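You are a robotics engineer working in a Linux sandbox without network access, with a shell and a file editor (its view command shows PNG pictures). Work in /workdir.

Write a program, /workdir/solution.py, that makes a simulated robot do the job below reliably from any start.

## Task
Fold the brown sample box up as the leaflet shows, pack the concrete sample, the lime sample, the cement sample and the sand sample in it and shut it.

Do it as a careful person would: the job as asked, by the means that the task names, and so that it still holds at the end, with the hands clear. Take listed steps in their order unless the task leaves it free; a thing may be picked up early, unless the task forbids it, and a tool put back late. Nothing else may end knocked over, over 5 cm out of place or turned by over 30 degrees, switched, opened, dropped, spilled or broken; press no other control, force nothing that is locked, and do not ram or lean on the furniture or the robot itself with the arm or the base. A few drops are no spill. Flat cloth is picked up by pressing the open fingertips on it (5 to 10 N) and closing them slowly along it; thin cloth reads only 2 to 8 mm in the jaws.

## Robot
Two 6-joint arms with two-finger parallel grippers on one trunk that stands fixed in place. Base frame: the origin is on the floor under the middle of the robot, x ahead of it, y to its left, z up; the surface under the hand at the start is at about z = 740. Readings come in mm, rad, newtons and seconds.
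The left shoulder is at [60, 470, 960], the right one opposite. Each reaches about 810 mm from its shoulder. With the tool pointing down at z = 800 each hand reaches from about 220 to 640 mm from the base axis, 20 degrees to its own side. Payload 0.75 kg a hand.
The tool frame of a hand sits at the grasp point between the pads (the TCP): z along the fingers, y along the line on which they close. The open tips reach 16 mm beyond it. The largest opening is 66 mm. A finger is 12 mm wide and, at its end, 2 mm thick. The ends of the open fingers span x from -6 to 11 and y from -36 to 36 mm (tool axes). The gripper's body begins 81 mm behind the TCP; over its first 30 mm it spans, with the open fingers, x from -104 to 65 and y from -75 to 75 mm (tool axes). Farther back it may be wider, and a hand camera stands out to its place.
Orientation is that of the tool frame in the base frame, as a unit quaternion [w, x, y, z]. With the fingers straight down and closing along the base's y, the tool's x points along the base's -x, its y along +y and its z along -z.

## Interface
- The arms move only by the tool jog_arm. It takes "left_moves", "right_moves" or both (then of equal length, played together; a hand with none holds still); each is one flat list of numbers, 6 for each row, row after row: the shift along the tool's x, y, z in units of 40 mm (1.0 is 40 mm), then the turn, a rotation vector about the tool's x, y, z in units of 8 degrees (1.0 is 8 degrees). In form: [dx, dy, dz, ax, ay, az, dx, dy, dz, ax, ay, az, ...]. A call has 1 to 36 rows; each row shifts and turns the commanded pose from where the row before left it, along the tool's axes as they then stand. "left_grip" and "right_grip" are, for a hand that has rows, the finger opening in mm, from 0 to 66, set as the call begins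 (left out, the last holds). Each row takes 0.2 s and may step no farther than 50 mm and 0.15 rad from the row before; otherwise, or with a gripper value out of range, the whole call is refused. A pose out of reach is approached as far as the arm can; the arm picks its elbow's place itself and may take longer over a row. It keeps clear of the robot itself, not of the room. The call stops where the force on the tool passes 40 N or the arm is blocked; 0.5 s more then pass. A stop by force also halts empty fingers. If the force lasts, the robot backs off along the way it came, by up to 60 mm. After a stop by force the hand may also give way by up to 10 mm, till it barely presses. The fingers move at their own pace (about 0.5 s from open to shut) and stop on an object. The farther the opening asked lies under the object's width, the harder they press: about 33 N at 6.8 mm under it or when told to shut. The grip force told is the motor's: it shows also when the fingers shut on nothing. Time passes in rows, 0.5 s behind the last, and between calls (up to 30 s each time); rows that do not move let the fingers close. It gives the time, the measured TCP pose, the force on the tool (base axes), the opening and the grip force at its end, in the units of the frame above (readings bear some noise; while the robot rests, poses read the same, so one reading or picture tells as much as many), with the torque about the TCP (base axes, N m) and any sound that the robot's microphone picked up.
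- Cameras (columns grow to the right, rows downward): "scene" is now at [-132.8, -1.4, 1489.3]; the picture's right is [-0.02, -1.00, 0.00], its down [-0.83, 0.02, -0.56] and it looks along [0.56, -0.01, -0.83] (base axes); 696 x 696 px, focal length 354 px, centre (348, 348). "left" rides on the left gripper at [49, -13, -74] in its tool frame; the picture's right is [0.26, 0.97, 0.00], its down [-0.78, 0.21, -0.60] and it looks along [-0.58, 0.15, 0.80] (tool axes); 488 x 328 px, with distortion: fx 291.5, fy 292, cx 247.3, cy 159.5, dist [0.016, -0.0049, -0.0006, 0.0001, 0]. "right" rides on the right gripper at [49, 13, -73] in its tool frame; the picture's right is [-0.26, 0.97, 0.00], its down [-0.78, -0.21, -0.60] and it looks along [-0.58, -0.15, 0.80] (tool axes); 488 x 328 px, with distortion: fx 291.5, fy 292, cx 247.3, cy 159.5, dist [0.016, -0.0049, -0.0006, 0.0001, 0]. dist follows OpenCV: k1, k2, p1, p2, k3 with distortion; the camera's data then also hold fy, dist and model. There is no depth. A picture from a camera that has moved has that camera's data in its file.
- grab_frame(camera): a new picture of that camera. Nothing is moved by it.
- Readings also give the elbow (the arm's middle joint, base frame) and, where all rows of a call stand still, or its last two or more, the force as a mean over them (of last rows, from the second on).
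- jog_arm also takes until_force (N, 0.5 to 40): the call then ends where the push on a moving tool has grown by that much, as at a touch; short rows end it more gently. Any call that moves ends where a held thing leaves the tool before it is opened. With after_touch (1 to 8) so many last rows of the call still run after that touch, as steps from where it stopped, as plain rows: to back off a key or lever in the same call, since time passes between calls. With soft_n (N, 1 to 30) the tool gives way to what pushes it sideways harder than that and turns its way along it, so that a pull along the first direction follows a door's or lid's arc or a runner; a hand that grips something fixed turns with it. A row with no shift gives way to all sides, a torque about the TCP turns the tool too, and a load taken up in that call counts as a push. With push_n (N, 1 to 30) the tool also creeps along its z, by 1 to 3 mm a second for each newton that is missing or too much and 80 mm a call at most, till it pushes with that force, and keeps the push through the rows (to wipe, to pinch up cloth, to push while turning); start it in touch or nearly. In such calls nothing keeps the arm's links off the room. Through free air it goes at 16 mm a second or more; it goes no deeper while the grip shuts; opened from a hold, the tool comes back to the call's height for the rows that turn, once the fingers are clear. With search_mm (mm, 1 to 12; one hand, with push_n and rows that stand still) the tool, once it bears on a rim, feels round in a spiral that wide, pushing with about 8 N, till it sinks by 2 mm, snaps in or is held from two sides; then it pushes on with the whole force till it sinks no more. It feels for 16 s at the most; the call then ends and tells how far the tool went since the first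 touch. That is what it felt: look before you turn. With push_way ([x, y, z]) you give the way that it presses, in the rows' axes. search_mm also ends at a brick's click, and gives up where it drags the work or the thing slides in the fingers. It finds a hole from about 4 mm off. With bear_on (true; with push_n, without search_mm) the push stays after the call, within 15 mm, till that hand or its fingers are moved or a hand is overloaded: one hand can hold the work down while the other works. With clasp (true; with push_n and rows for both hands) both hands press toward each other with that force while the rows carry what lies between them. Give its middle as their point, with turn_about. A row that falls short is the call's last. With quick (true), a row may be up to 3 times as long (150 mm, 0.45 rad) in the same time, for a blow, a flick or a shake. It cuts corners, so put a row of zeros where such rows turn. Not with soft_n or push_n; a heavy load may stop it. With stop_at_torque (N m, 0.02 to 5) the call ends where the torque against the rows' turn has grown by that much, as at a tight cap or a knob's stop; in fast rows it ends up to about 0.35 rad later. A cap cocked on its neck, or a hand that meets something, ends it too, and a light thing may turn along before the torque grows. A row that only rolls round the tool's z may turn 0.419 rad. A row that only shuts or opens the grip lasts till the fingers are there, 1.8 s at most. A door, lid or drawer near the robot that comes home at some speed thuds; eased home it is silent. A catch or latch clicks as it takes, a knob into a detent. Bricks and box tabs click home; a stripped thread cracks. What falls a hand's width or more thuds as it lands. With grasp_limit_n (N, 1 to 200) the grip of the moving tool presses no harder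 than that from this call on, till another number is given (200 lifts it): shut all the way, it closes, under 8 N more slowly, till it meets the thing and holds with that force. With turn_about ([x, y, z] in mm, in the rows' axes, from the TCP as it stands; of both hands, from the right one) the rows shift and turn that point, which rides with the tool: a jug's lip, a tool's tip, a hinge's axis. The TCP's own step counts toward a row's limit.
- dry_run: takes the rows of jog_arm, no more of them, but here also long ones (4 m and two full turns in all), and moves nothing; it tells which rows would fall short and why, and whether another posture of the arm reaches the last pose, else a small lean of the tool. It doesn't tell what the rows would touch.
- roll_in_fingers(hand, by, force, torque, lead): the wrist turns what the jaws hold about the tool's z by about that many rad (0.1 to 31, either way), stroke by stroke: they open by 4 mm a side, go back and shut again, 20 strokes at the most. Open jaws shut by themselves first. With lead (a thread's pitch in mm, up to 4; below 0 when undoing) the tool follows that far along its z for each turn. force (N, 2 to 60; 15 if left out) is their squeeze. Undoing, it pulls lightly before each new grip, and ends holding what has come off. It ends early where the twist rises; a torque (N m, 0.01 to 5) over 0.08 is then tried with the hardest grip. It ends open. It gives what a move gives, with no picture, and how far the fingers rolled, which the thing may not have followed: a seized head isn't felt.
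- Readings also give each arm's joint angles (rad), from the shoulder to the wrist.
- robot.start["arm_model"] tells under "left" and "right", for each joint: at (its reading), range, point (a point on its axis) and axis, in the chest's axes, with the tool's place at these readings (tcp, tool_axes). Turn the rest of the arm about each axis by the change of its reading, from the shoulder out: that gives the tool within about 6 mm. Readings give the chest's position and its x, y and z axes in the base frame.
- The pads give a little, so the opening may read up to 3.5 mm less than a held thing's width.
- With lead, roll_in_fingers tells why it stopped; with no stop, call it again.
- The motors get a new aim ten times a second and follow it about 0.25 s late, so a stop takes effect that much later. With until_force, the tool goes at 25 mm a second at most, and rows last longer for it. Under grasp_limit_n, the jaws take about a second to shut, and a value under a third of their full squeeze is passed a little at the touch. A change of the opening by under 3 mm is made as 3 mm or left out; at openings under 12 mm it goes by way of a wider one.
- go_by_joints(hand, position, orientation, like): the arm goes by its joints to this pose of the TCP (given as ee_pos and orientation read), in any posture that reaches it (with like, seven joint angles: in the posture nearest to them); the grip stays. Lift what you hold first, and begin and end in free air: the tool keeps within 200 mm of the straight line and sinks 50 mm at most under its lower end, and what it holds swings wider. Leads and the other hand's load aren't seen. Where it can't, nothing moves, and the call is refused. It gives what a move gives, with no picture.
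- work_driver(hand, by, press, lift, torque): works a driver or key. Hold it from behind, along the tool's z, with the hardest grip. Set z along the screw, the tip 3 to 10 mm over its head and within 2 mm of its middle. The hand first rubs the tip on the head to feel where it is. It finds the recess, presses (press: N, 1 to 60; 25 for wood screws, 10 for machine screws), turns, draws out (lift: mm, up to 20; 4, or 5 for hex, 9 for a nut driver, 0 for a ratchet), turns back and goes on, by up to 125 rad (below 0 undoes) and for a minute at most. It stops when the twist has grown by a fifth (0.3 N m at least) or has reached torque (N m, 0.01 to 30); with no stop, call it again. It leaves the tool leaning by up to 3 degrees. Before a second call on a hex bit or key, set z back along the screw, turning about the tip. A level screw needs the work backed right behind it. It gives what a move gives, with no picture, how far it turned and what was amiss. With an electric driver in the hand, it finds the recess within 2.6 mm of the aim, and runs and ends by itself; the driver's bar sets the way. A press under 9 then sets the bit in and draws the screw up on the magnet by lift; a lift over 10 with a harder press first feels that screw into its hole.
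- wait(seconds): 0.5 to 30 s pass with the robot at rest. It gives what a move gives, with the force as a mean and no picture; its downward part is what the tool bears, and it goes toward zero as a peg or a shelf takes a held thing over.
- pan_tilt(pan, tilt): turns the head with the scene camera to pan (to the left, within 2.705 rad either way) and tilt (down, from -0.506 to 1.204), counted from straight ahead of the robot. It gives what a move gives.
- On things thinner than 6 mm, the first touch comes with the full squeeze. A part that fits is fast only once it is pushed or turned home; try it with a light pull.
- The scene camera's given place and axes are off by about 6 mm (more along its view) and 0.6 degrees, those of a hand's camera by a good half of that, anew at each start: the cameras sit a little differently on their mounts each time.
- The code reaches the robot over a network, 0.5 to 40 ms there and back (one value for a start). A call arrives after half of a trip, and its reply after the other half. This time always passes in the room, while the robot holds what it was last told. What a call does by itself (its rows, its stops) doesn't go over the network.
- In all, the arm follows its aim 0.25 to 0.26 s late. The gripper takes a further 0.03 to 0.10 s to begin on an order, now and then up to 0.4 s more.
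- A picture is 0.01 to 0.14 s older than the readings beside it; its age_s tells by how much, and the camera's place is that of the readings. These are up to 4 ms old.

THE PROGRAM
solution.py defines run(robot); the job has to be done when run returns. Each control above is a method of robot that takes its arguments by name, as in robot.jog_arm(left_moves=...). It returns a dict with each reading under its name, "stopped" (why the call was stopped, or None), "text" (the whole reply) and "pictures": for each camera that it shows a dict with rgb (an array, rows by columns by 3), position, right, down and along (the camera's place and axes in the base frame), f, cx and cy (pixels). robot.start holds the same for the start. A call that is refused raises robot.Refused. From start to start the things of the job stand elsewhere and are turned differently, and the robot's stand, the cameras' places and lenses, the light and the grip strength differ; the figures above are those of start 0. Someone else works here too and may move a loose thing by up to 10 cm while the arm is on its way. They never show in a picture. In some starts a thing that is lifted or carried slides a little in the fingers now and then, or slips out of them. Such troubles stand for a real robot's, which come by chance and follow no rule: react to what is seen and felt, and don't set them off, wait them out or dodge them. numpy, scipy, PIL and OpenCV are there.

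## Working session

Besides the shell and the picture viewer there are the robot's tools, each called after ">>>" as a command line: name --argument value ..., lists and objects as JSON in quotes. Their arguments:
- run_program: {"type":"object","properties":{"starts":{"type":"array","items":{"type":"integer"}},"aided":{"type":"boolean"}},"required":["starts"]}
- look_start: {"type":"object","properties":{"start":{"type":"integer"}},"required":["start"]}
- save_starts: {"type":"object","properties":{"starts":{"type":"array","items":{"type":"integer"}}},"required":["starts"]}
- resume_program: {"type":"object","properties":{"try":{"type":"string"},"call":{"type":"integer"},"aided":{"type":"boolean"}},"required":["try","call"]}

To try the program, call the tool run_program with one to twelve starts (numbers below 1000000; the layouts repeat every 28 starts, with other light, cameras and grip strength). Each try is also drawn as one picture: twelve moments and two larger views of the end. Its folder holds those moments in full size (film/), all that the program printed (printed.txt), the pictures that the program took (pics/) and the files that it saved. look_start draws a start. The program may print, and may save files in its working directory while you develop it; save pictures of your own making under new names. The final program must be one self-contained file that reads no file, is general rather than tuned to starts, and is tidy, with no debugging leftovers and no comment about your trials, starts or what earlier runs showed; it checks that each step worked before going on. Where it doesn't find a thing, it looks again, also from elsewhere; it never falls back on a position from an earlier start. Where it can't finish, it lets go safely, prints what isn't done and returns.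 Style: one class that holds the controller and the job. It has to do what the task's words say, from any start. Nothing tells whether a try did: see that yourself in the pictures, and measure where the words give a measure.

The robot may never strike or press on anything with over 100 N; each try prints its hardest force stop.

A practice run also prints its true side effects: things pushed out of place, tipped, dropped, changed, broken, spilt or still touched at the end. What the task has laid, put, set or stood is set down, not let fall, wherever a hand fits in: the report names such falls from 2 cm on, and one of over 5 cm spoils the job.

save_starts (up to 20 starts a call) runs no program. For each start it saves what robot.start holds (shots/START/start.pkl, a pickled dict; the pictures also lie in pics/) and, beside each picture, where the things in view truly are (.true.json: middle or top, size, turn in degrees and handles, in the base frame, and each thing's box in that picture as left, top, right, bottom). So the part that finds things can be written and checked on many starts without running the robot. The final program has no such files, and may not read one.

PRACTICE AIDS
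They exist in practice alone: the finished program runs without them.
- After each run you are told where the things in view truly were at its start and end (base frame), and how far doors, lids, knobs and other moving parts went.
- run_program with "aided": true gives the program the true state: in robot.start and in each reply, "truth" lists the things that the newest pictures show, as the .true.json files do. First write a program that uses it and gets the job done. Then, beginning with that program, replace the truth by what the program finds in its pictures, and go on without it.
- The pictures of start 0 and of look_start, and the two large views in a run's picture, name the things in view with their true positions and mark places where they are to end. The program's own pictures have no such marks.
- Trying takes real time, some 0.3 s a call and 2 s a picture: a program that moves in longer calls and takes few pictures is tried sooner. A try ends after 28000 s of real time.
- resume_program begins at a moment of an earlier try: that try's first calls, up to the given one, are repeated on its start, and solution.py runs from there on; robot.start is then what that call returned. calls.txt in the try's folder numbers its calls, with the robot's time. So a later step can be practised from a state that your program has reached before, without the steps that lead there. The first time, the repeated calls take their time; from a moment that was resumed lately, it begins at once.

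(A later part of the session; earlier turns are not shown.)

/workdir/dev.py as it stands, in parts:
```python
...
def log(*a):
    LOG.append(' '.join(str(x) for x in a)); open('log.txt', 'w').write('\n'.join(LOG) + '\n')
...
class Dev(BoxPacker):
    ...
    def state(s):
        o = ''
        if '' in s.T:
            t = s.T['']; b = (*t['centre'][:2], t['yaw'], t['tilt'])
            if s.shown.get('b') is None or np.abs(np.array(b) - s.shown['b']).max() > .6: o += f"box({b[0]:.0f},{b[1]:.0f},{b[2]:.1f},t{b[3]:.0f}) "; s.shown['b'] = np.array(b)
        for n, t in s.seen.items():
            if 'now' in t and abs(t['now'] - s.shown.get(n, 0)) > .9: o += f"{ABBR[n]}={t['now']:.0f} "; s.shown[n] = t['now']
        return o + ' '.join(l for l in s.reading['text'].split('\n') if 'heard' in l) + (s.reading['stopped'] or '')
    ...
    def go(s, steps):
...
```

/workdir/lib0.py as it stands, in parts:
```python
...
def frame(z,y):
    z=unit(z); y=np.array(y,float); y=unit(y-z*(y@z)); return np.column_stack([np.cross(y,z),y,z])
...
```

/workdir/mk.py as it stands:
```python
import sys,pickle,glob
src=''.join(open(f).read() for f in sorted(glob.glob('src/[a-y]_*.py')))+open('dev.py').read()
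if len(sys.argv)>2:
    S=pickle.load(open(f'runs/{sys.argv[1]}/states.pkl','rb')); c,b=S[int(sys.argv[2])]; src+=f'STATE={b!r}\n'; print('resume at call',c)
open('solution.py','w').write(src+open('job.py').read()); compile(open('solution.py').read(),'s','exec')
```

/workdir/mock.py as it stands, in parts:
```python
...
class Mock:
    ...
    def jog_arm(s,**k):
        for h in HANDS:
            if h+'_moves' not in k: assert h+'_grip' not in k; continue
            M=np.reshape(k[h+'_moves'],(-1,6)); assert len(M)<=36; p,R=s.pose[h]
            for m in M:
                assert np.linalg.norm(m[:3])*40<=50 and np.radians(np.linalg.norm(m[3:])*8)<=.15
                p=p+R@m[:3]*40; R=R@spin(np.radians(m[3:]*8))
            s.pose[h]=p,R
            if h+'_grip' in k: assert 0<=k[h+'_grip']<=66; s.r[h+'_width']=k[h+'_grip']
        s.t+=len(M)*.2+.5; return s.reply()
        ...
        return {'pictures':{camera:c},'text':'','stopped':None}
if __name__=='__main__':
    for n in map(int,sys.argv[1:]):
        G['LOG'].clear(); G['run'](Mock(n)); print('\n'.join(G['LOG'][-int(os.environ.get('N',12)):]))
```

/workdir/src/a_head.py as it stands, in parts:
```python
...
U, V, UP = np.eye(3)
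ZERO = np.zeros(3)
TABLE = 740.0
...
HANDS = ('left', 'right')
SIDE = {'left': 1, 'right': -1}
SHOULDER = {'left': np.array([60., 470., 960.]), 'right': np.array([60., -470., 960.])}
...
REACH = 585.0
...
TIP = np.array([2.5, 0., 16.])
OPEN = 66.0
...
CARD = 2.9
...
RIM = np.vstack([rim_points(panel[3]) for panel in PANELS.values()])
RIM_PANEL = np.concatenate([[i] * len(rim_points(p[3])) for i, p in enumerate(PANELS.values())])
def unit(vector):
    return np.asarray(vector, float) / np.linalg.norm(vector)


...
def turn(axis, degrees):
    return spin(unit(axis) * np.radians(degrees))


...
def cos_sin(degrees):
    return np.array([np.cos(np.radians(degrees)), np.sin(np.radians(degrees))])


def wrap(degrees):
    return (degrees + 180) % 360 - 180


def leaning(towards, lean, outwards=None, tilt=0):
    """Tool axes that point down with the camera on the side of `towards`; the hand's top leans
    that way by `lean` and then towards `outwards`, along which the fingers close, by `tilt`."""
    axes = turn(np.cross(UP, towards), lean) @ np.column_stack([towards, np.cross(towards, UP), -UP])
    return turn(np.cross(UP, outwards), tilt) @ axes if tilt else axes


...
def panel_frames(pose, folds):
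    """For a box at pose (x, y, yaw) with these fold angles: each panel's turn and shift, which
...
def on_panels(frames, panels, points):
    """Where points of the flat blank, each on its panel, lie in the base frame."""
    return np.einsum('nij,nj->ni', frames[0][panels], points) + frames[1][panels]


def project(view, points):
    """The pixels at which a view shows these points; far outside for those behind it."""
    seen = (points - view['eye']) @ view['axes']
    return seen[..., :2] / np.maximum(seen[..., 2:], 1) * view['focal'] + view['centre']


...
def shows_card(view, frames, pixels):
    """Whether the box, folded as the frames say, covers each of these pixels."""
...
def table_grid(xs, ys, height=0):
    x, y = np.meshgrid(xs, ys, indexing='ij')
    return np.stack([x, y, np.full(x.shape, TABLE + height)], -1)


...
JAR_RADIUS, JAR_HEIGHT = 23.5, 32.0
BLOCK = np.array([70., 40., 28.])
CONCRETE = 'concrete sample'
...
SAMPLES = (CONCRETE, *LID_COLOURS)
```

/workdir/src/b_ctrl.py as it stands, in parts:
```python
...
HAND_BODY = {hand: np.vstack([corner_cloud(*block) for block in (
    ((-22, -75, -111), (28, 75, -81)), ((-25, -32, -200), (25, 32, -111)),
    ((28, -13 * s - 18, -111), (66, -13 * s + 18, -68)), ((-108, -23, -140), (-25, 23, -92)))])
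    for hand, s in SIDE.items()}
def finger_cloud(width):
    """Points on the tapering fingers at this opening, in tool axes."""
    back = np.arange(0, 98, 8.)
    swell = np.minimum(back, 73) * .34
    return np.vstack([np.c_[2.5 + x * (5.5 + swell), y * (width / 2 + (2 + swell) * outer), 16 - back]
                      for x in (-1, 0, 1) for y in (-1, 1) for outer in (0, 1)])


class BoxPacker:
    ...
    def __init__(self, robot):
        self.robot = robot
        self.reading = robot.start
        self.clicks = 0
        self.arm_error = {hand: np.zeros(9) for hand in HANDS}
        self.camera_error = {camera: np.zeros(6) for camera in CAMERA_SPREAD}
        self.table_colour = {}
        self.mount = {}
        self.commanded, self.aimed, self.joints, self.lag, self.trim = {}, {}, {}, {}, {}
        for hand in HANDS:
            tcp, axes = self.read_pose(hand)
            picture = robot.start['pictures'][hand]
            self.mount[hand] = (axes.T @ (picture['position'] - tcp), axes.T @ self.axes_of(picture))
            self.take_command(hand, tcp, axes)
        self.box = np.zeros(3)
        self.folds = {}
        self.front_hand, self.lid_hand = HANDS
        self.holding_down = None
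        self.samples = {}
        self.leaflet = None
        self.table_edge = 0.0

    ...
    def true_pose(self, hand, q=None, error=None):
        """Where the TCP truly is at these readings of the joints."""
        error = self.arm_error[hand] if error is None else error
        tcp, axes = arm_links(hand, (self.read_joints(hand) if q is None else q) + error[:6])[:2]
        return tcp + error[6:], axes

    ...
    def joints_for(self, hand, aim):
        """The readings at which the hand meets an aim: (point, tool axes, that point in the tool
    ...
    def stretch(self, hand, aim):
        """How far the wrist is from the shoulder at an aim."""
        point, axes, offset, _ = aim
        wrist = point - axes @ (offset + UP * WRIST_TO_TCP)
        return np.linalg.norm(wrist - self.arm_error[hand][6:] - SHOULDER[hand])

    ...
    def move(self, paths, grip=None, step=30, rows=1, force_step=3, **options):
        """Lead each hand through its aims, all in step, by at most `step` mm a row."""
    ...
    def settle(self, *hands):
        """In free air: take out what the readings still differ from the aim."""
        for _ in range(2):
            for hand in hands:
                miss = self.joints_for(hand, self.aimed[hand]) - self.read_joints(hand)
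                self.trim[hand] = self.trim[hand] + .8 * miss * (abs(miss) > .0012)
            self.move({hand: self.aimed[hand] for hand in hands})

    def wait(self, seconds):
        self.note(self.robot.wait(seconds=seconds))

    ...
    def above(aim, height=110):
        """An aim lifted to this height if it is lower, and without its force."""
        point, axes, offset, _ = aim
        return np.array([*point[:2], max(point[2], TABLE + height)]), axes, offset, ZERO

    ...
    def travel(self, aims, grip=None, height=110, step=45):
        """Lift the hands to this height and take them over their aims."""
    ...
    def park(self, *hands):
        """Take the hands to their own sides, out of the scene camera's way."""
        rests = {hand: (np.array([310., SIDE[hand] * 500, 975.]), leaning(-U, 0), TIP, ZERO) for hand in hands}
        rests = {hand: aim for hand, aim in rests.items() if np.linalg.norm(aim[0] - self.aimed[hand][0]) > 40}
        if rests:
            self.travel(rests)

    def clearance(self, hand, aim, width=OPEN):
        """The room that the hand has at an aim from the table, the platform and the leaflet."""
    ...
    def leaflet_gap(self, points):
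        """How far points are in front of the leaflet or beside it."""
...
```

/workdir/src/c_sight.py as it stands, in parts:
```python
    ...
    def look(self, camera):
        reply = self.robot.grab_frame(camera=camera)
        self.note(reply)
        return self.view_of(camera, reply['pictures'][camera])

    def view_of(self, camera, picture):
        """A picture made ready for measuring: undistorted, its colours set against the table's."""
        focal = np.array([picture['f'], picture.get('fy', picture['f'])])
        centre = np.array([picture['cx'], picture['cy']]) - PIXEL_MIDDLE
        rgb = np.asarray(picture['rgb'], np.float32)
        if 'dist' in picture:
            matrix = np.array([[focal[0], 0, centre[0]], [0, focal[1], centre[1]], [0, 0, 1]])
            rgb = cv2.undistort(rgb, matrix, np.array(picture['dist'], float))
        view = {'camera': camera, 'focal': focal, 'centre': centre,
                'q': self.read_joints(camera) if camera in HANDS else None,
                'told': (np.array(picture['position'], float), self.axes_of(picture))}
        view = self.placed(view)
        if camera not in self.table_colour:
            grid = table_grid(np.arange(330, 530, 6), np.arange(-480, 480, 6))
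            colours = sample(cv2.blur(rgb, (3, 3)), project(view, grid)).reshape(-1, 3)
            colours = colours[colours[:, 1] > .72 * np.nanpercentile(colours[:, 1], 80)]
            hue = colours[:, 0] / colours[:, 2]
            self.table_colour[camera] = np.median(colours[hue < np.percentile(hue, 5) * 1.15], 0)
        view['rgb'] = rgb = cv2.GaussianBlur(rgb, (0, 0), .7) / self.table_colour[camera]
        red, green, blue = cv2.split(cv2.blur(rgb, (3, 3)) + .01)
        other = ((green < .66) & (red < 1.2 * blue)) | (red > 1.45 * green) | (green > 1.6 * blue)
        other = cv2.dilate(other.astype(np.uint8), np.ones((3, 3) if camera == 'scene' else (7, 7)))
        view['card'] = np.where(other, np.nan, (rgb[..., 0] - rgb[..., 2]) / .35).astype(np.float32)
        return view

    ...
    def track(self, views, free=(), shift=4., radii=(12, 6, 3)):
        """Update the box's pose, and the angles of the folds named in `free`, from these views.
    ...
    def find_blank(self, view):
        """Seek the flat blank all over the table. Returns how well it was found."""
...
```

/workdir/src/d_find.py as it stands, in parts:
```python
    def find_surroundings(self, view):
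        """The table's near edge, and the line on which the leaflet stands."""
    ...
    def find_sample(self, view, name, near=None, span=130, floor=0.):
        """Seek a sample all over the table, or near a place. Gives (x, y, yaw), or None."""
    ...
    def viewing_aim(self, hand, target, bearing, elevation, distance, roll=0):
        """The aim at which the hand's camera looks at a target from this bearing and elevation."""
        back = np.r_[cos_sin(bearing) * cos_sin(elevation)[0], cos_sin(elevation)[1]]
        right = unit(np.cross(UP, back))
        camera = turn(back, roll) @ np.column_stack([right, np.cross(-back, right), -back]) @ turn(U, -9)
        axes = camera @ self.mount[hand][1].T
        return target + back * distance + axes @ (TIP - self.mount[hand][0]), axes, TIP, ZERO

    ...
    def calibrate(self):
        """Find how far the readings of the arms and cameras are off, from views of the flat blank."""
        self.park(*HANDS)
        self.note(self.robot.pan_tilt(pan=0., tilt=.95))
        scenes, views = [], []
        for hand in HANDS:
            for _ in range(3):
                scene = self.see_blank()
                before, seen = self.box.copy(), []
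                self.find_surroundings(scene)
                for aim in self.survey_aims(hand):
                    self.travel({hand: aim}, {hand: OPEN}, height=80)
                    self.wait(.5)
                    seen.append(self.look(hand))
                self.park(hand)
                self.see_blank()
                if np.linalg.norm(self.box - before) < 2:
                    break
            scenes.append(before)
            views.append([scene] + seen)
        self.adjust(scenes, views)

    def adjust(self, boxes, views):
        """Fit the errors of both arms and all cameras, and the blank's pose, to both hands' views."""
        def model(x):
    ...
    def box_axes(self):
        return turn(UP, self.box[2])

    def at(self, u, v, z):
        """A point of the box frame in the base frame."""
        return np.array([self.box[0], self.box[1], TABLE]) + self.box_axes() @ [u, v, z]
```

```bash
cd /workdir && sed -i '/^PIXEL_MIDDLE/d' src/a_head.py && sed -i 's/ - PIXEL_MIDDLE//' src/c_sight.py && cat > src/e_tools.py <<'E'
    # ---------------------------------------------------------------- working on the box

    def aim(self, point, axes, offset=TIP, force=ZERO):
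        """An aim given in the box frame."""
        return self.at(*point), self.box_axes() @ axes, np.array(offset, float), self.box_axes() @ force

    def point_of(self, hand):
        """Where the tool's aimed point truly is."""
        tcp, axes = self.true_pose(hand)
        return tcp + axes @ self.aimed[hand][2]

    def own_side(self, hand):
        """The direction in the box frame that points to the hand's own side."""
        return -V if hand == self.front_hand else V

    def near_side(self):
        """The sign of u on the box's side that is nearer to the robot."""
        return -1 if abs(wrap(self.box[2])) < 90 else 1

    def least_lean(self, hand, aims_at, lean=0, reach=REACH):
        """The least lean, from this one on, at which the hand reaches all of aims_at(lean)."""
        while lean < 46 and max(self.stretch(hand, aim) for aim in aims_at(lean)) > reach:
            lean += 2
        return lean

    def come_down(self, hand, aim, width):
        """Go to an aim in free air from above."""
        self.travel({hand: aim}, {hand: width})
        self.move({hand: aim})
        self.settle(hand)

    def hold_down(self, hand, u, v, lean, force=18):
        """Keep the box in place with the shut fingertips of one hand."""
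        def press(lean, z=CARD, force=0):
            return self.aim((u, v, z), leaning(self.own_side(hand), lean), (8, 0, 16), -UP * force)

        self.park(*(set(HANDS) - {hand}))
        lean = self.least_lean(hand, lambda lean: [press(lean)], lean, REACH - 20)
        self.come_down(hand, press(lean, 20), 0)
        self.move({hand: [press(lean, CARD + 1), press(lean, CARD, force)]}, step=8)
        self.holding_down = hand, self.aimed[hand]
        self.track([self.look('scene')])

    def braced(self, force):
        """The holding hand's aim, with this force in the box frame besides its press."""
        hand, (point, axes, offset, press) = self.holding_down
        return {hand: (point, axes, offset, press + self.box_axes() @ force)}

    def lift_off(self, *hands):
        """Ease off sideways first, so that nothing is flung or dragged, then lift the hands."""
        paths = {}
        for hand in hands:
            point, axes, offset, force = self.aimed[hand]
            rest = np.r_[self.point_of(hand)[:2], point[2]], axes, offset
            paths[hand] = [(*rest, force * UP), (*rest, ZERO), self.above((*rest, ZERO), point[2] - TABLE + 25)]
        self.move(paths, step=15)
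        if self.holding_down and self.holding_down[0] in hands:
            self.holding_down = None

    def clear_view(self):
        """Let go of the box, park both hands and take a scene picture."""
        if self.holding_down:
            self.lift_off(self.holding_down[0])
        self.park(*HANDS)
        return self.look('scene')

    def inspect(self, hand, u, v, bearing=None, elevation=56, distance=250):
        """A picture of a place on the box from a hand's camera, by default from the hand's own side."""
        bearing = self.box[2] + (90 * self.own_side(hand)[1] if bearing is None else bearing)
        for lower in range(0, 31, 3):
            aim = self.viewing_aim(hand, self.at(u, v, 20), bearing, elevation - lower, distance + 5 * lower)
            if self.stretch(hand, aim) < REACH:
                break
        self.travel({hand: aim}, {hand: OPEN}, height=min(aim[0][2] - TABLE, 110))
        self.wait(.5)
        return self.look(hand)

    def disagreement(self, views, options):
        """For each option (box pose, folds): the area in mm2 on which it is at odds with the views."""
        wrong = np.zeros(len(options))
        frames = [panel_frames(*option) for option in options]
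        for view in views:
            points = np.vstack([on_panels(frame, RIM_PANEL[::4], RIM[::4, :3]) for frame in frames])
            size = np.array(view['card'].shape[::-1])
            low, high = (np.clip(bound(project(view, points), 0), 0, size - 1).astype(int) for bound in (np.min, np.max))
            stride = 1 if view['camera'] == 'scene' else 3
            pixels = np.mgrid[low[0]:high[0]:stride, low[1]:high[1]:stride].reshape(2, -1).T
            card = np.clip(view['card'][pixels[:, 1], pixels[:, 0]] * 1.3 - .15, 0, 1)
            pixels, card = pixels[np.isfinite(card)], card[np.isfinite(card)]
            area = (stride * np.linalg.norm(self.at(0, 0, 0) - view['eye']) / view['focal'][0]) ** 2
            wrong += [abs(shows_card(view, frame, pixels) - card).sum() * area for frame in frames]
        return wrong

    def measure(self, views, *names):
        """Find the angles of these folds, which may be far from what is expected of them."""
        for name in names:
            angles = np.r_[self.folds.get(name, 0), np.arange(0, 121, 15)]
            wrong = self.disagreement(views, [(self.box, {**self.folds, name: angle}) for angle in angles])
            self.folds[name] = angles[np.argmin(wrong + 2 * abs(angles - angles[0]))]
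        return self.track(views, names)

    def locate_box(self, view):
        """Find the box anew, also if it has been pushed away."""
        if self.track([view], shift=6) > .8:
            return
        if not any(angle > 20 for angle in self.folds.values()):
            share = self.find_blank(view)
        else:
            for span, twist in ((80, 24), (40, 12), (20, 6), (10, 3)):
                poses = [self.box + np.multiply(step, [span, span, twist]) for step in np.array([*np.ndindex(3, 3, 3)]) - 1]
                self.box = poses[self.disagreement([view], [(pose, self.folds) for pose in poses]).argmin()]
            share = self.track([view], shift=10, radii=(20, 12, 6, 3))
        if share < .5:
            raise RuntimeError('the box is not where it can be made out')

    def working_pose(self, side=0):
        """Where the box should lie for work on its near (-1) or far (1) side, or on its middle (0):
        the least and the greatest x, and y and yaw."""
        yaw = 0 if self.near_side() < 0 else 180
        y = 65 * SIDE[self.front_hand]
        needed = np.array([[u, y + v * cos_sin(yaw)[0], TABLE + z] for v in (-150, 0, 150, 280)
                           for u, z in ((150, 0), (208, 80))]) - (0 if side > 0 else 30 * U)
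        high = next((x for x in range(440, 300, -4) if self.leaflet_gap(needed + x * U).min() > 12), 300)
        low = max(394, self.table_edge + (152 if side < 0 else 95))
        if low + 12 > high:
            low, high = (high - 12, high) if side > 0 else (low, low + 12)
        return low, high, y, yaw

    def bring_box(self, side=0):
        """Slide the box to where the next fold has room."""
        for _ in range(5):
            self.locate_box(self.clear_view())
            low, high, y, yaw = self.working_pose(side)
            if low - 2 <= self.box[0] <= high + 2 and abs(self.box[1] - y) < 15 and abs(wrap(self.box[2] - yaw)) < 4:
                if not self.clear_space(self.box):
                    return
                continue
            goal = np.array([low + 6, y, self.box[2] + wrap(yaw - self.box[2])])
            if not self.clear_space(goal):
                self.slide_box(goal)
        raise RuntimeError('the box does not stay where it is put')

    def slide_box(self, goal, press=6., friction=.4):
        """Slide the box to a pose with one hand on its floor and one on its lid."""
        start = self.box.copy()
        spots = {self.front_hand: -10 * V, self.lid_hand: 190 * V}

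        def touch(hand, pose, lean, z=CARD, force=ZERO):
            axes = turn(UP, pose[2])
            point = np.array([*pose[:2], TABLE + z]) + axes @ spots[hand]
            tipped = turn(np.cross(UP, SHOULDER[hand] - point), lean)
            return point, tipped @ leaning(axes @ U * self.near_side(), 0), TIP, force

        leans = {hand: self.least_lean(hand, lambda lean: [touch(hand, pose, lean) for pose in (start, goal)],
                                       10, REACH - 20) for hand in HANDS}

        def both(pose, z=CARD + 1, force=0., pull=0.):
            ways = {hand: touch(hand, goal, 0)[0] - touch(hand, start, 0)[0] for hand in HANDS}
            return {hand: touch(hand, pose, leans[hand], z, unit(ways[hand] + 1e-6) * pull - UP * force)
                    for hand in HANDS}

        self.travel(both(start), dict.fromkeys(HANDS, 0))
        self.move(both(start, 20))
        self.settle(*HANDS)
        self.move(both(start), step=8)
        self.move(both(start, force=press))
        way = [both(start + (goal - start) * t, force=press, pull=press * friction) for t in np.linspace(0, 1, 6)]
        self.move({hand: [aims[hand] for aims in way] for hand in HANDS}, step=8)
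        for _ in range(4):
            misses = {hand: (way[-1][hand][0] - self.point_of(hand)) * (U + V) for hand in HANDS}
            if max(map(np.linalg.norm, misses.values())) < 4:
                break
            self.move({hand: (self.aimed[hand][0] + miss, *self.aimed[hand][1:]) for hand, miss in misses.items()}, step=4)
        self.lift_off(*HANDS)
        self.box = goal

E
cat > src/f_carry.py <<'E'
    # ---------------------------------------------------------------- the samples

    def see_samples(self, view):
        """Update the places of all samples; one that is not seen is looked for with a hand's camera."""
        for name in SAMPLES:
            place = self.find_sample(view, name)
            if place is not None:
                place = self.find_sample(view, name, place, 15)
            self.samples[name] = self.search_sample(name) if place is None else place

    def search_sample(self, name):
        for hand in HANDS:
            for x, y in ((400, 100), (450, 320), (350, 320)):
                target = np.array([x, SIDE[hand] * y, TABLE])
                self.travel({hand: self.viewing_aim(hand, target, self.bearing(hand, target), 55, 330)}, {hand: OPEN})
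                self.wait(.5)
                place = self.find_sample(self.look(hand), name, target, 180)
                if place is not None:
                    self.park(hand)
                    return place
            self.park(hand)
        raise RuntimeError(f'the {name} is not to be seen')

    @staticmethod
    def in_box_frame(pose, place):
        return (turn(UP, pose[2]).T @ np.r_[place[:2] - pose[:2], 0])[:2]

    def in_the_way(self, place, goal, margin=0):
        """Whether a sample at this place would be met by the box on its way to a pose, or by the hands there."""
        areas = [(self.box + (goal - self.box) * t, 185, -215, 330) for t in np.linspace(0, 1, 5)]
        for pose, half, front, back in areas + [(goal, 215, -255, 335), (goal, 80, -325, 335)]:
            u, v = self.in_box_frame(pose, place)
            if abs(u) < half + margin and front - margin < v < back + margin:
                return True
        return False

    def clear_space(self, goal):
        """Set aside the samples that are in the way of folding the box at this pose. Tells if there were any."""
        self.see_samples(self.look('scene'))
        names = [name for name in SAMPLES if self.in_the_way(self.samples[name], goal)]
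        for name in sorted(names, key=lambda name: -abs(self.samples[name][1])):
            place = self.samples[name]
            hand = HANDS[int(place[1] < 0)]
            spots = table_grid(np.arange(max(300, self.table_edge + 60), 580, 20), SIDE[hand] * np.arange(280, 475, 20))
            spots = [spot for spot in spots.reshape(-1, 3)
                     if not self.in_the_way(spot, goal, 40) and self.leaflet_gap(spot[None])[0] > 90
                     and all(np.linalg.norm(spot[:2] - other[:2]) > 105 for key, other in self.samples.items() if key != name)]
            if not spots:
                raise RuntimeError(f'there is no room to set the {name} aside')
            spot = min(spots, key=lambda spot: np.linalg.norm(spot[:2] - place[:2]))
            self.carry(hand, name, spot, range(0, 360, 15), 42)
        return bool(names)

    @staticmethod
    def grip_aim(place, bearing, lean):
        """The aim for gripping a sample that stands on this point."""
        return place + 12 * UP, leaning(np.r_[cos_sin(bearing), 0], lean), TIP, ZERO

    def plan_carry(self, hand, name, source, goal, goal_bearings):
        """The hand's lean, and its bearings for taking a sample and for setting it down."""
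        walls = on_panels(panel_frames(self.box, self.folds), RIM_PANEL, RIM[:, :3])
        things = [(wall, 3) for wall in walls[walls[:, 2] > TABLE + 25][::2]]
        things += [(np.r_[place[:2], TABLE + 30], 38 if key == CONCRETE else 24)
                   for key, place in self.samples.items() if key != name]
        centres, radii = (np.array(part) for part in zip(*things))

        def cost(place, bearing, lean, width):
            aim = self.grip_aim(place, bearing, lean)
            q = self.joints_for(hand, aim)
            if q is None or abs(q[5]) > 2.7 or q[4] < .3 or self.stretch(hand, self.above(aim)) > REACH - 10:
                return np.inf
            fingers = aim[0] + (finger_cloud(width) - TIP) @ aim[1].T
            gap = (np.linalg.norm(fingers[:, None] - centres, axis=2) - radii).min()
            room = self.clearance(hand, aim, width)
            return (abs(wrap(bearing - self.bearing(hand, place))) / 10 + abs(lean) / 2
                    + 3 * max(15 - gap, 0) + 5 * max(25 - room, 0))

        bearings = self.samples[name][2] + np.array([0, 180]) if name == CONCRETE else range(0, 360, 15)
        plans = []
        for lean in (0, 8, 16, 24, 32, -8, -16, -24):
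            take = min((cost(source, bearing, lean, OPEN), bearing) for bearing in bearings)
            put = min((cost(goal, bearing, lean, 52), bearing) for bearing in goal_bearings)
            plans.append((take[0] + put[0], lean, take[1], put[1]))
        if np.isinf(min(plans)[0]):
            raise RuntimeError(f'the {name} is out of reach')
        return min(plans)[1:]

    def carry(self, hand, name, goal, goal_bearings, height):
        """Take a sample, carry it with its foot at this height, and set it down on the goal."""
        def backed(aim, distance):
            return aim[0] - aim[1][:, 2] * distance, *aim[1:]

        self.park(*(set(HANDS) - {hand}))
        for _ in range(3):
            expected = self.samples[name]
            lean, bearing, goal_bearing = self.plan_carry(hand, name, np.r_[expected[:2], TABLE], goal, goal_bearings)
            over = backed(self.grip_aim(np.r_[expected[:2], TABLE], bearing, lean), 80)
            self.travel({hand: over}, {hand: OPEN})
            self.move({hand: over})
            self.wait(.5)
            place = self.find_sample(self.look(hand), name, expected, 50)
            if place is None:
                raise RuntimeError(f'the {name} is no longer where it was')
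            self.samples[name] = place
            if np.linalg.norm(place[:2] - expected[:2]) < 12:
                break
        if name == CONCRETE:
            bearing += wrap(2 * (place[2] - bearing)) / 2
        take, put = self.grip_aim(np.r_[place[:2], TABLE], bearing, lean), self.grip_aim(goal, goal_bearing, lean)
        self.move({hand: backed(take, 35)})
        self.settle(hand)
        self.move({hand: take}, step=10)
        self.move({hand: take}, {hand: 0}, rows=6, grasp_limit_n=20)
        width = self.reading[hand + '_width']
        if abs(width - (BLOCK[1] if name == CONCRETE else 2 * JAR_RADIUS) + 1.5) > 4.5:
            raise RuntimeError(f'the {name} is not in the fingers')
        self.in_hand = hand
        self.move({hand: self.above(take, height + 12)}, step=15)
        self.travel({hand: put}, height=height + 12, step=25)
        self.settle(hand)
        if self.reading[hand + '_width'] < width - 6:
            self.in_hand = None
            raise RuntimeError(f'the {name} has slipped out')
        self.move({hand: (put[0] + 14 * UP, *put[1:])}, step=10)
        self.settle(hand)
        self.move({hand: (*put[:3], -UP)}, step=4)
        self.move({hand: self.aimed[hand]}, {hand: width + 10}, rows=3, grasp_limit_n=200)
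        self.in_hand = None
        self.move({hand: self.above(put, 70)}, step=15)
        self.samples[name] = np.r_[goal[:2], goal_bearing]

    def packed(self, name):
        u, v = self.in_box_frame(self.box, self.samples[name])
        return abs(u) < 58 and -33 < v < 43

    def pack(self):
        """Set the samples in two rows, each hand filling the row on its own side, the block first."""
        self.locate_box(view := self.clear_view())
        self.see_samples(view)
        while loose := [name for name in SAMPLES if not self.packed(name)]:
            name = loose[0]
            hand = HANDS[int(self.samples[name][1] < self.at(0, 50, 0)[1])]
            taken = [self.in_box_frame(self.box, self.samples[key]) for key in SAMPLES if key not in loose]
            rows = (-21, 27) if name == CONCRETE else (-23, 33)
            cells = [(u * self.near_side(), v) for v in rows[::1 if hand == self.front_hand else -1] for u in (37, -40)]
            free = [cell for cell in cells if all(np.linalg.norm(other - cell) > 35 for other in taken)]
            if not free:
                raise RuntimeError(f'there is no room in the box for the {name}')
            bearings = self.box[2] + np.array([0, 180] if name == CONCRETE else [90, 270])
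            self.carry(hand, name, self.at(*free[0], CARD), bearings, 64)
            self.locate_box(view := self.clear_view())
            self.see_samples(view)
            if not self.packed(name):
                raise RuntimeError(f'the {name} does not stand in the box')

E
cat > src/g_fold.py <<'E'
    # ---------------------------------------------------------------- folding

    def raise_panel(self, hand, hinge, outwards, width, top, dwell, stiffness, lean=0, push=6.):
        """Lift a flat panel by its edge with one open finger, get under it, and bend it over to
        `top` degrees for `dwell` seconds, so that it springs back to the angle wanted."""
        hinge, radius = np.array([*hinge, 0.]), width - 13
        towards = np.cross(UP, outwards)
        towards *= np.sign(towards @ self.box_axes().T @ (SHOULDER[hand] - self.at(*hinge)))

        def finger(out, z, pull=0., lift=0., lean=None):
            lean = leaned if lean is None else lean
            axes = leaning(towards, lean, outwards, 12)
            offset = (2.5 + min(5.5, .55 * lean), OPEN / 2 * np.sign(axes[:, 1] @ outwards), 16)
            return self.aim(hinge + outwards * out + UP * z, axes, offset, UP * lift - outwards * pull)

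        def under(angle, share):
            (c, s), force = cos_sin(angle), share * stiffness * np.radians(.45 * angle + 7) / radius
            return finger(radius * c + 2 * s, radius * s - 2 * c + 1.5, force * s, force * c)

        leaned = self.least_lean(hand, lambda lean: [finger(width + 10, 0, lean=lean), finger(-radius, 10, lean=lean)], lean)
        self.come_down(hand, finger(width + 7, 12), OPEN)
        self.move({hand: [finger(width + 7, 0), finger(width + 7, 0, 0, -2)]}, step=6)
        self.move({hand: finger(width, 0, push, -2), **self.braced(outwards * push / 2)}, step=2, force_step=2)
        lifts = [(c * width, s * width, c * push + 2 * s, 2 * c - s * push) for c, s in map(cos_sin, range(5, 41, 5))]
        self.move({hand: [finger(width, 0, push)] + [finger(*lift) for lift in lifts]}, step=2)
        self.move({hand: [finger(width + 5, width * .45), finger(width + 5, 0), finger(width - 3, 0, 1)],
                   **self.braced(ZERO)}, step=6)
        self.move({hand: [under(angle, .7) for angle in np.arange(15, top - 5, 15)] + [under(top, 1)]}, step=5)
        self.wait(dwell)
        self.move({hand: [under(angle, 0) for angle in np.arange(top - 15, 59, -15)]
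                   + [finger(width * .7 + 8, radius), finger(width * .7 + 8, 90)]}, step=12)

    def fold_side(self, s):
        self.bring_box(-s * self.near_side())
        self.hold_down(self.lid_hand, -45 * s, 0, 36)
        self.raise_panel(self.front_hand, (91.5 * s, 0), U * s, 44, 142, 30, 300)
        self.folds['side', s] = 82
        self.measure([self.clear_view(), self.inspect(self.front_hand, 40 * s, -20)], ('side', s))
        if self.folds['side', s] < 68:
            raise RuntimeError('a side has not come up')

    def fold_ear(self, hand, s):
        """Swing an ear of a side in with the open fingers, then pinch it against the side to crease it."""
        along, outwards = self.own_side(hand), U * s
        name = ('front ear' if hand == self.front_hand else 'back ear', s)

        def finger(out, ahead, width, tilt=0, z=12, lean=None):
            axes = leaning(along, leaned if lean is None else lean, outwards, tilt)
            return self.aim(outwards * (91.5 + out) + along * (68.2 + ahead) + UP * z, axes,
                            (2.5, width / 2 * np.sign(axes[:, 1] @ outwards), 16))

        def swung(angle, radius, width, tilt=0):
            c, s = cos_sin(angle)
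            return finger(2 * c - radius * s, radius * c + 7 * s, width, tilt)

        leaned = self.least_lean(hand, lambda lean: [finger(22, 44, OPEN, 8, lean=lean), finger(-25, -30, -OPEN, lean=lean),
                                                     finger(4, -30, 15, lean=lean)], 22)
        self.come_down(hand, finger(24, 44, OPEN, 8), OPEN)
        self.move({hand: [swung(angle, 43, OPEN, 8) for angle in range(0, 81, 20)]}, step=8)
        self.move({hand: [finger(-42, 64, OPEN, 4), finger(-20, 64, -OPEN)]}, step=20)
        self.move({hand: [swung(angle, 41, -OPEN) for angle in (40, 60, 80, 100, 120, 135)]}, step=8)
        self.move({hand: finger(-11, -27, -14)}, {hand: 14}, step=12)
        self.wait(4)
        self.move({hand: finger(-30, -24, -56)}, {hand: 56}, step=12)
        self.move({hand: [finger(-38, 12, -56), finger(-38, 20, -56, z=90)]}, step=20)
        self.folds[name] = 90
        return name

    def fold_ears(self, hand):
        """Fold the two ears on this hand's end of the box."""
        self.bring_box()
        if hand == self.front_hand:
            self.hold_down(self.lid_hand, 0, 100, 38, 12)
        else:
            self.hold_down(self.front_hand, 0, -30, 30, 12)
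        kind = 'front ear' if hand == self.front_hand else 'back ear'
        names = [self.fold_ear(hand, s) for s in (1, -1) if self.folds.get((kind, s), 0) < 55]
        views = [self.clear_view(), self.inspect(hand, 0, 80 * self.own_side(hand)[1])]
        self.measure(views, *names)
        self.track(views, [('side', 1), ('side', -1)])
        if min(self.folds[name] for name in names) < 55:
            raise RuntimeError('an ear is not folded in')

    def front_finger(self, v, z, width, tilt, push=0., lift=0.):
        """An aim on the box's middle line for the front hand, whose fingers close along v. It is for
        the inner face of the outer finger at this opening, or of the inner finger if that is negative."""
        axes = leaning(U * self.near_side(), 0, -V, tilt)
        return self.aim((0, v, z), axes, (2.5, -width / 2 * np.sign(axes[1, 1]), 16), V * push + UP * lift)

    def loosen_front(self, push=6.5):
        """Push the front panels up by their edge until they buckle: the edge then stays off the table."""
        hand, edge, finger = self.front_hand, -162.7, self.front_finger
        self.come_down(hand, finger(edge - 7, 12, OPEN, 15), OPEN)
        self.move({hand: [finger(edge - 7, -1, OPEN, 15), finger(edge - 7, -1, OPEN, 15, 0, -2)]}, step=6)
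        self.move({hand: finger(edge, -1, OPEN, 15, push, -2), **self.braced(-V * push / 2)}, step=2, force_step=2)
        path = []
        for bend in range(2, 21, 2):
            out, z = sum(length * cos_sin(bend * share) for length, share in ((43, 1), (6.7, 1.85), (41.4, 2.6)))
            c, s = cos_sin(1.8 * bend)
            path.append(finger(-70 - out, z - 1, OPEN, 15, push * c + .7 * s, .7 * c - push * s))
        self.move({hand: path}, step=2, force_step=9)
        self.move({hand: [finger(edge + 10, 75, OPEN, 15), finger(edge - 15, 60, OPEN, 15)], **self.braced(ZERO)}, step=10)

    def curl_front(self):
        """Get under the front panels and roll them up and over the ears, then pinch the double wall."""
        hand, edge, finger = self.front_hand, -162.7, self.front_finger

        def swung(angle, radius, tilt):
            c, s = cos_sin(angle)
            return finger(-71.6 - radius * c, radius * s, -4, tilt, s, c)

        def curled(wall, top, inner, force, tilt, width=-4):
            total = wall + top + inner
            out, z = 43 * cos_sin(wall) + 6.7 * cos_sin(wall + top) + 31 * cos_sin(total) + 1.5 * cos_sin(total - 90)
            return finger(-71.6 - out, CARD / 2 + z, width, tilt, *force * cos_sin(total)[::-1])

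        self.move({hand: [finger(edge - 10, 30, -4, 35), finger(edge - 10, 12, -4, 35)]}, {hand: 0}, step=12)
        self.settle(hand)
        self.move({hand: [finger(edge - 8, 2, -4, 35), finger(edge + 10, 2, -4, 35, 2)]}, step=6)
        self.move({hand: [swung(10, 80, 35), swung(20, 78, 35), swung(30, 78, 35), swung(45, 78, 30)]}, step=6)
        self.move({hand: [curled(50, 28, 8, 1, 25), curled(60, 35, 10, 1, 20), curled(72, 45, 15, 1.5, 15),
                          curled(80, 60, 23, 2, 10)]}, step=4)
        for width in (16, 40):
            self.move({hand: curled(80, 60, 23, 2, 10, -width - 4)}, {hand: width}, step=4)
        self.move({hand: [curled(84, 75, 35, 2.5, 5, -44), curled(85, 85, 55, 3, 0, -44)]}, step=4)
        self.move({hand: finger(-60, 14, 0, 0, 0, -2)}, {hand: 30}, step=4)
        for width in (26, 22, 19, 16, 13, 10, 7, 4):
            self.move({hand: finger(min(width / 2 - 71, -63), 8, 0, 0, 0, -4)}, {hand: width}, step=4, rows=2)
        self.move({hand: finger(-68, 8, 0, 0, 0, -15)}, rows=2)
        for limit in (15, 8, 4):
            self.move({hand: self.aimed[hand]}, {hand: 0}, rows=4, grasp_limit_n=limit)
        self.move({hand: finger(-68, 8, 0, 0)}, {hand: 24}, rows=3, grasp_limit_n=200)
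        self.move({hand: finger(-68, 80, 0, 0)}, step=15)

    def click_front(self):
        """Press the top of the double wall until its tabs click into the floor."""
        hand = self.front_hand

        def press(z, force=0):
            return self.aim((0, -66, z), leaning(-V, 0), TIP, -UP * force)

        self.come_down(hand, press(58), 40)
        self.move({hand: press(47)}, step=5)
        for force in (5, 10, 15, 22, 28):
            self.move({hand: press(46, force)}, rows=2)
        self.move({hand: [press(47), press(90)]})

    def fold_front(self):
        self.bring_box()
        self.hold_down(self.lid_hand, 0, 55, 44)
        self.loosen_front()
        self.track([self.look('scene')])
        self.curl_front()
        self.folds.update({'front wall': 90, 'wall top': 90, 'inner wall': 90})
        self.locate_box(self.clear_view())
        self.click_front()

    def fold_wing(self, s):
        self.bring_box(-s * self.near_side())
        self.hold_down(self.front_hand, 0, 150, 38)
        self.raise_panel(self.lid_hand, (87 * s, 188), U * s, 36.5, 170, 1, 300, lean=20)
        self.folds['wing', s] = 95
        self.measure([self.clear_view(), self.inspect(self.lid_hand, 40 * s, 190)], ('wing', s))

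    def fold_flap(self):
        self.bring_box()
        self.hold_down(self.front_hand, 0, 150, 38)
        self.raise_panel(self.lid_hand, (0, 247.8), V, 34.2, 115, 1, 300)
        self.folds['flap'] = 60
        self.measure([self.clear_view(), self.inspect(self.lid_hand, 0, 230, elevation=75)], 'flap')

E
python3 - <<'E'
s=open('/workdir/src/b_ctrl.py').read()
s=s.replace("        self.holding_down = None\n","        self.holding_down = self.in_hand = None\n")
open('/workdir/src/b_ctrl.py','w').write(s)
s=open('/workdir/src/d_find.py').read()
s=s.replace("        self.adjust(scenes, views)\n","        self.adjust(scenes, views)\n        self.find_surroundings(self.look('scene'))\n        self.front_hand, self.lid_hand = HANDS[::self.near_side()]\n")
open('/workdir/src/d_find.py','w').write(s)
E
cat > job.py <<'E'
def run(robot):
    s=Dev(robot)
    def cal():
        s.quiet=True; s.calibrate(); s.quiet=False; log('shares',min(s.shares),s.box,s.state(),s.table_edge,s.leaflet)
    n=lambda:s.near_side()
    s.go([cal,s.bring_box,lambda:s.fold_side(n()),lambda:s.fold_side(-n()),lambda:s.fold_ears(s.front_hand),lambda:s.fold_ears(s.lid_hand),
          s.fold_front,lambda:s.fold_wing(n()),lambda:s.fold_wing(-n()),s.fold_flap,s.pack])
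E
python3 - <<'E'
s=open('/workdir/mock.py').read()
s=s.replace("if __name__","""def blind(M):
    D=G['Dev']; T=M.T; t=T['brown sample box']; pos={k:np.array([*T[k]['centre'][:2],T[k]['yaw']%180]) for k in SAMPLES if k in T}
    for k in SAMPLES: pos.setdefault(k,np.array([560.,400*(-1 if k[0]=='c' else 1),0]))
    def cal(s):
        s.box=np.array([*t['centre'][:2],t['yaw']]); s.shares=[1]; s.front_hand,s.lid_hand=HANDS[::s.near_side()]
        e,l=EDGE.get(M.n,225),{1:535,3:590,9:580,2:620,22:630}.get(M.n,650); s.table_edge=e; s.leaflet=(np.array([l,0,740.]),V,220); s.park(*HANDS)
    D.calibrate=cal; D.look=lambda s,c:{'camera':c}; D.track=lambda s,*a,**k:1; D.measure=lambda s,*a,**k:1
    D.find_sample=lambda s,v,k,*a,**kw:s.samples.get(k,pos[k]).copy()
    oc=G['BoxPacker'].carry
    def carry(s,h,k,*a): M.held=39 if k==CONCRETE else 45.5; oc(s,h,k,*a); M.held=0
    D.carry=carry; of=G['BoxPacker'].command_for
    def cf(s,h,a):
        s.at_=getattr(s,'at_',{}); s.at_[h]=a; s.n_=getattr(s,'n_',0)+1
        if s.leaflet and s.n_%3==0 and len(s.at_)==2:
            w={x:M.r[x+'_width'] for x in HANDS}; c=s.clearance(h,a,w[h]); P={x:s.at_[x][0]+(np.vstack([HAND_BODY[x],finger_cloud(w[x])])-s.at_[x][2])@s.at_[x][1].T for x in HANDS}
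            d=cKDTree(P['left']).query(P['right'])[0].min() if np.linalg.norm(s.at_['left'][0]-s.at_['right'][0])<350 else 999
            key=f'{s.stage}{s.tag}'
            if c<10: M.warn[key+' room']=min(M.warn.get(key+' room',99),round(c))
            if d<20: M.warn[key+' hands']=min(M.warn.get(key+' hands',99),round(d))
        return of(s,h,a)
    D.command_for=cf; M.warn={}; return M
from scipy.spatial import cKDTree
EDGE={5:265,10:275,13:322,15:280,16:258,18:255,20:236,21:254,23:280,25:255,26:277}
G['log']=lambda *a:G['LOG'].append(' '.join(str(x) for x in a))
if __name__""").replace("G['run'](Mock(n)); print(","M=blind(Mock(n)); G['run'](M); print(n,f't={M.t:.0f}',M.warn,").replace("s.r[h+'_width']=k[h+'_grip']","s.r[h+'_width']=max(k[h+'_grip'],getattr(s,'held',0))")
open('/workdir/mock.py','w').write(s)
E
python3 mk.py; time N=1 python3 mock.py 0
```

```text
0 t=740 {'2raise_panel hands': 7, '3raise_panel hands': 9, '5fold_ear hands': 6, '7raise_panel hands': 14, '8raise_panel hands': 14, '9raise_panel hands': 2} === stage 11 after call 363
real	0m3.462s
user	0m3.293s
sys	0m0.290s
```

```bash
cd /workdir && python3 - <<'E'
s=open('src/g_fold.py').read()
s=s.replace("self.hold_down(self.lid_hand, -45 * s, 0, 36)","self.hold_down(self.lid_hand, -45 * s, 20, 38)").replace("self.hold_down(self.front_hand, 0, -30, 30, 12)","self.hold_down(self.front_hand, 0, -50, 40, 12)")
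s=s.replace("stiffness, lean=0, push=6.)","lean=0, opening=OPEN, push=6.)").replace("share * stiffness *","share * 300 *").replace("OPEN / 2 * np.sign(axes[:, 1] @ outwards), 16)\n            return self.aim(hinge","opening / 2 * np.sign(axes[:, 1] @ outwards), 16)\n            return self.aim(hinge").replace("finger(width + 7, 12), OPEN)","finger(width + 7, 12), opening)")
s=s.replace("142, 30, 300)","142, 30)").replace("170, 1, 300, lean","170, 1, lean")
s=s.replace("""        self.hold_down(self.front_hand, 0, 150, 38)
        self.raise_panel(self.lid_hand, (0, 247.8), V, 34.2, 115, 1, 300)""","""        self.hold_down(self.front_hand, -35 * self.near_side(), 165, 40)
        self.raise_panel(self.lid_hand, (35 * self.near_side(), 247.8), V, 34.2, 115, 1, opening=44)""")
open('src/g_fold.py','w').write(s)
E
python3 mk.py; (N=1 python3 mock.py $(seq 0 13) > tmp/o1.txt & N=1 python3 mock.py $(seq 14 27) > tmp/o2.txt; wait); cat tmp/o1.txt tmp/o2.txt | grep -v "^ " | sed "s/raise_panel/rp/g; s/ hands/H/g; s/'//g; s/=== stage//; s/after call//" | cut -c1-170
```

```text
0 t=741 {2rpH: 5, 7rpH: 14, 8rpH: 14}  11  363
1 t=798 {2rpH: 5, 3rpH: 7, 4fold_ear room: 3, 5come_down room: 5, 5fold_ear room: 0, 7rpH: 14, 8rpH: 14}  11  384
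2 t=745 {2rpH: 7, 7rpH: 14, 8rpH: 14}  11  363
3 t=755 {2rpH: 5, 7rpH: 14, 8rpH: 14}  11  364
4 t=709 {2rpH: 7, 7rpH: 14, 8rpH: 14}  11  326
5 t=4 {} Traceback (most recent call last):
RuntimeError: there is no room to set the sand sample aside

6 t=754 {2rpH: 7, 7rpH: 14, 8rpH: 14}  11  363
7 t=702 {2rpH: 7, 7rpH: 14, 8rpH: 14}  11  326
8 t=754 {2rpH: 7, 7rpH: 14, 8rpH: 14}  11  364
9 t=4 {} Traceback (most recent call last):
RuntimeError: there is no room to set the sand sample aside

10 t=599 {2rpH: 8, 7rpH: 14, 8rpH: 15} Traceback (most recent call last):
RuntimeError: the left hand cannot reach [ 468. -100.  749.]

11 t=731 {2rpH: 7, 7rpH: 14, 8rpH: 14}  11  346
12 t=729 {2rpH: 7, 7rpH: 14, 8rpH: 14}  11  344
13 t=67 {} Traceback (most recent call last):
RuntimeError: the right hand cannot reach [525.  45. 760.]

14 t=702 {2rpH: 7, 7rpH: 14, 8rpH: 14}  11  326
15 t=596 {2rpH: 8, 7rpH: 14, 8rpH: 15} Traceback (most recent call last):
RuntimeError: the right hand cannot reach [473. 100. 760.]

16 t=772 {2rpH: 5, 7rpH: 14, 8rpH: 14}  11  374
17 t=733 {2rpH: 7, 7rpH: 14, 8rpH: 14}  11  347
18 t=12 {} Traceback (most recent call last):
RuntimeError: the left hand cannot reach [433.  18. 744.]

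19 t=726 {2rpH: 7, 7rpH: 14, 8rpH: 14}  11  345
20 t=728 {2rpH: 7, 7rpH: 14, 8rpH: 14}  11  344
21 t=744 {2rpH: 7, 7rpH: 14, 8rpH: 14}  11  354
22 t=727 {2rpH: 7, 7rpH: 14, 8rpH: 14}  11  345
23 t=27 {} Traceback (most recent call last):
RuntimeError: the cement sample is out of reach

24 t=731 {2rpH: 5, 7rpH: 14, 8rpH: 14}  11  345
25 t=747 {2rpH: 7, 7rpH: 14, 8rpH: 14}  11  354
26 t=572 {2rpH: 9, 7rpH: 14, 8rpH: 15} Traceback (most recent call last):
RuntimeError: the right hand cannot reach [470. 100. 755.]

27 t=730 {2rpH: 7, 7rpH: 14, 8rpH: 14}  11  345
```

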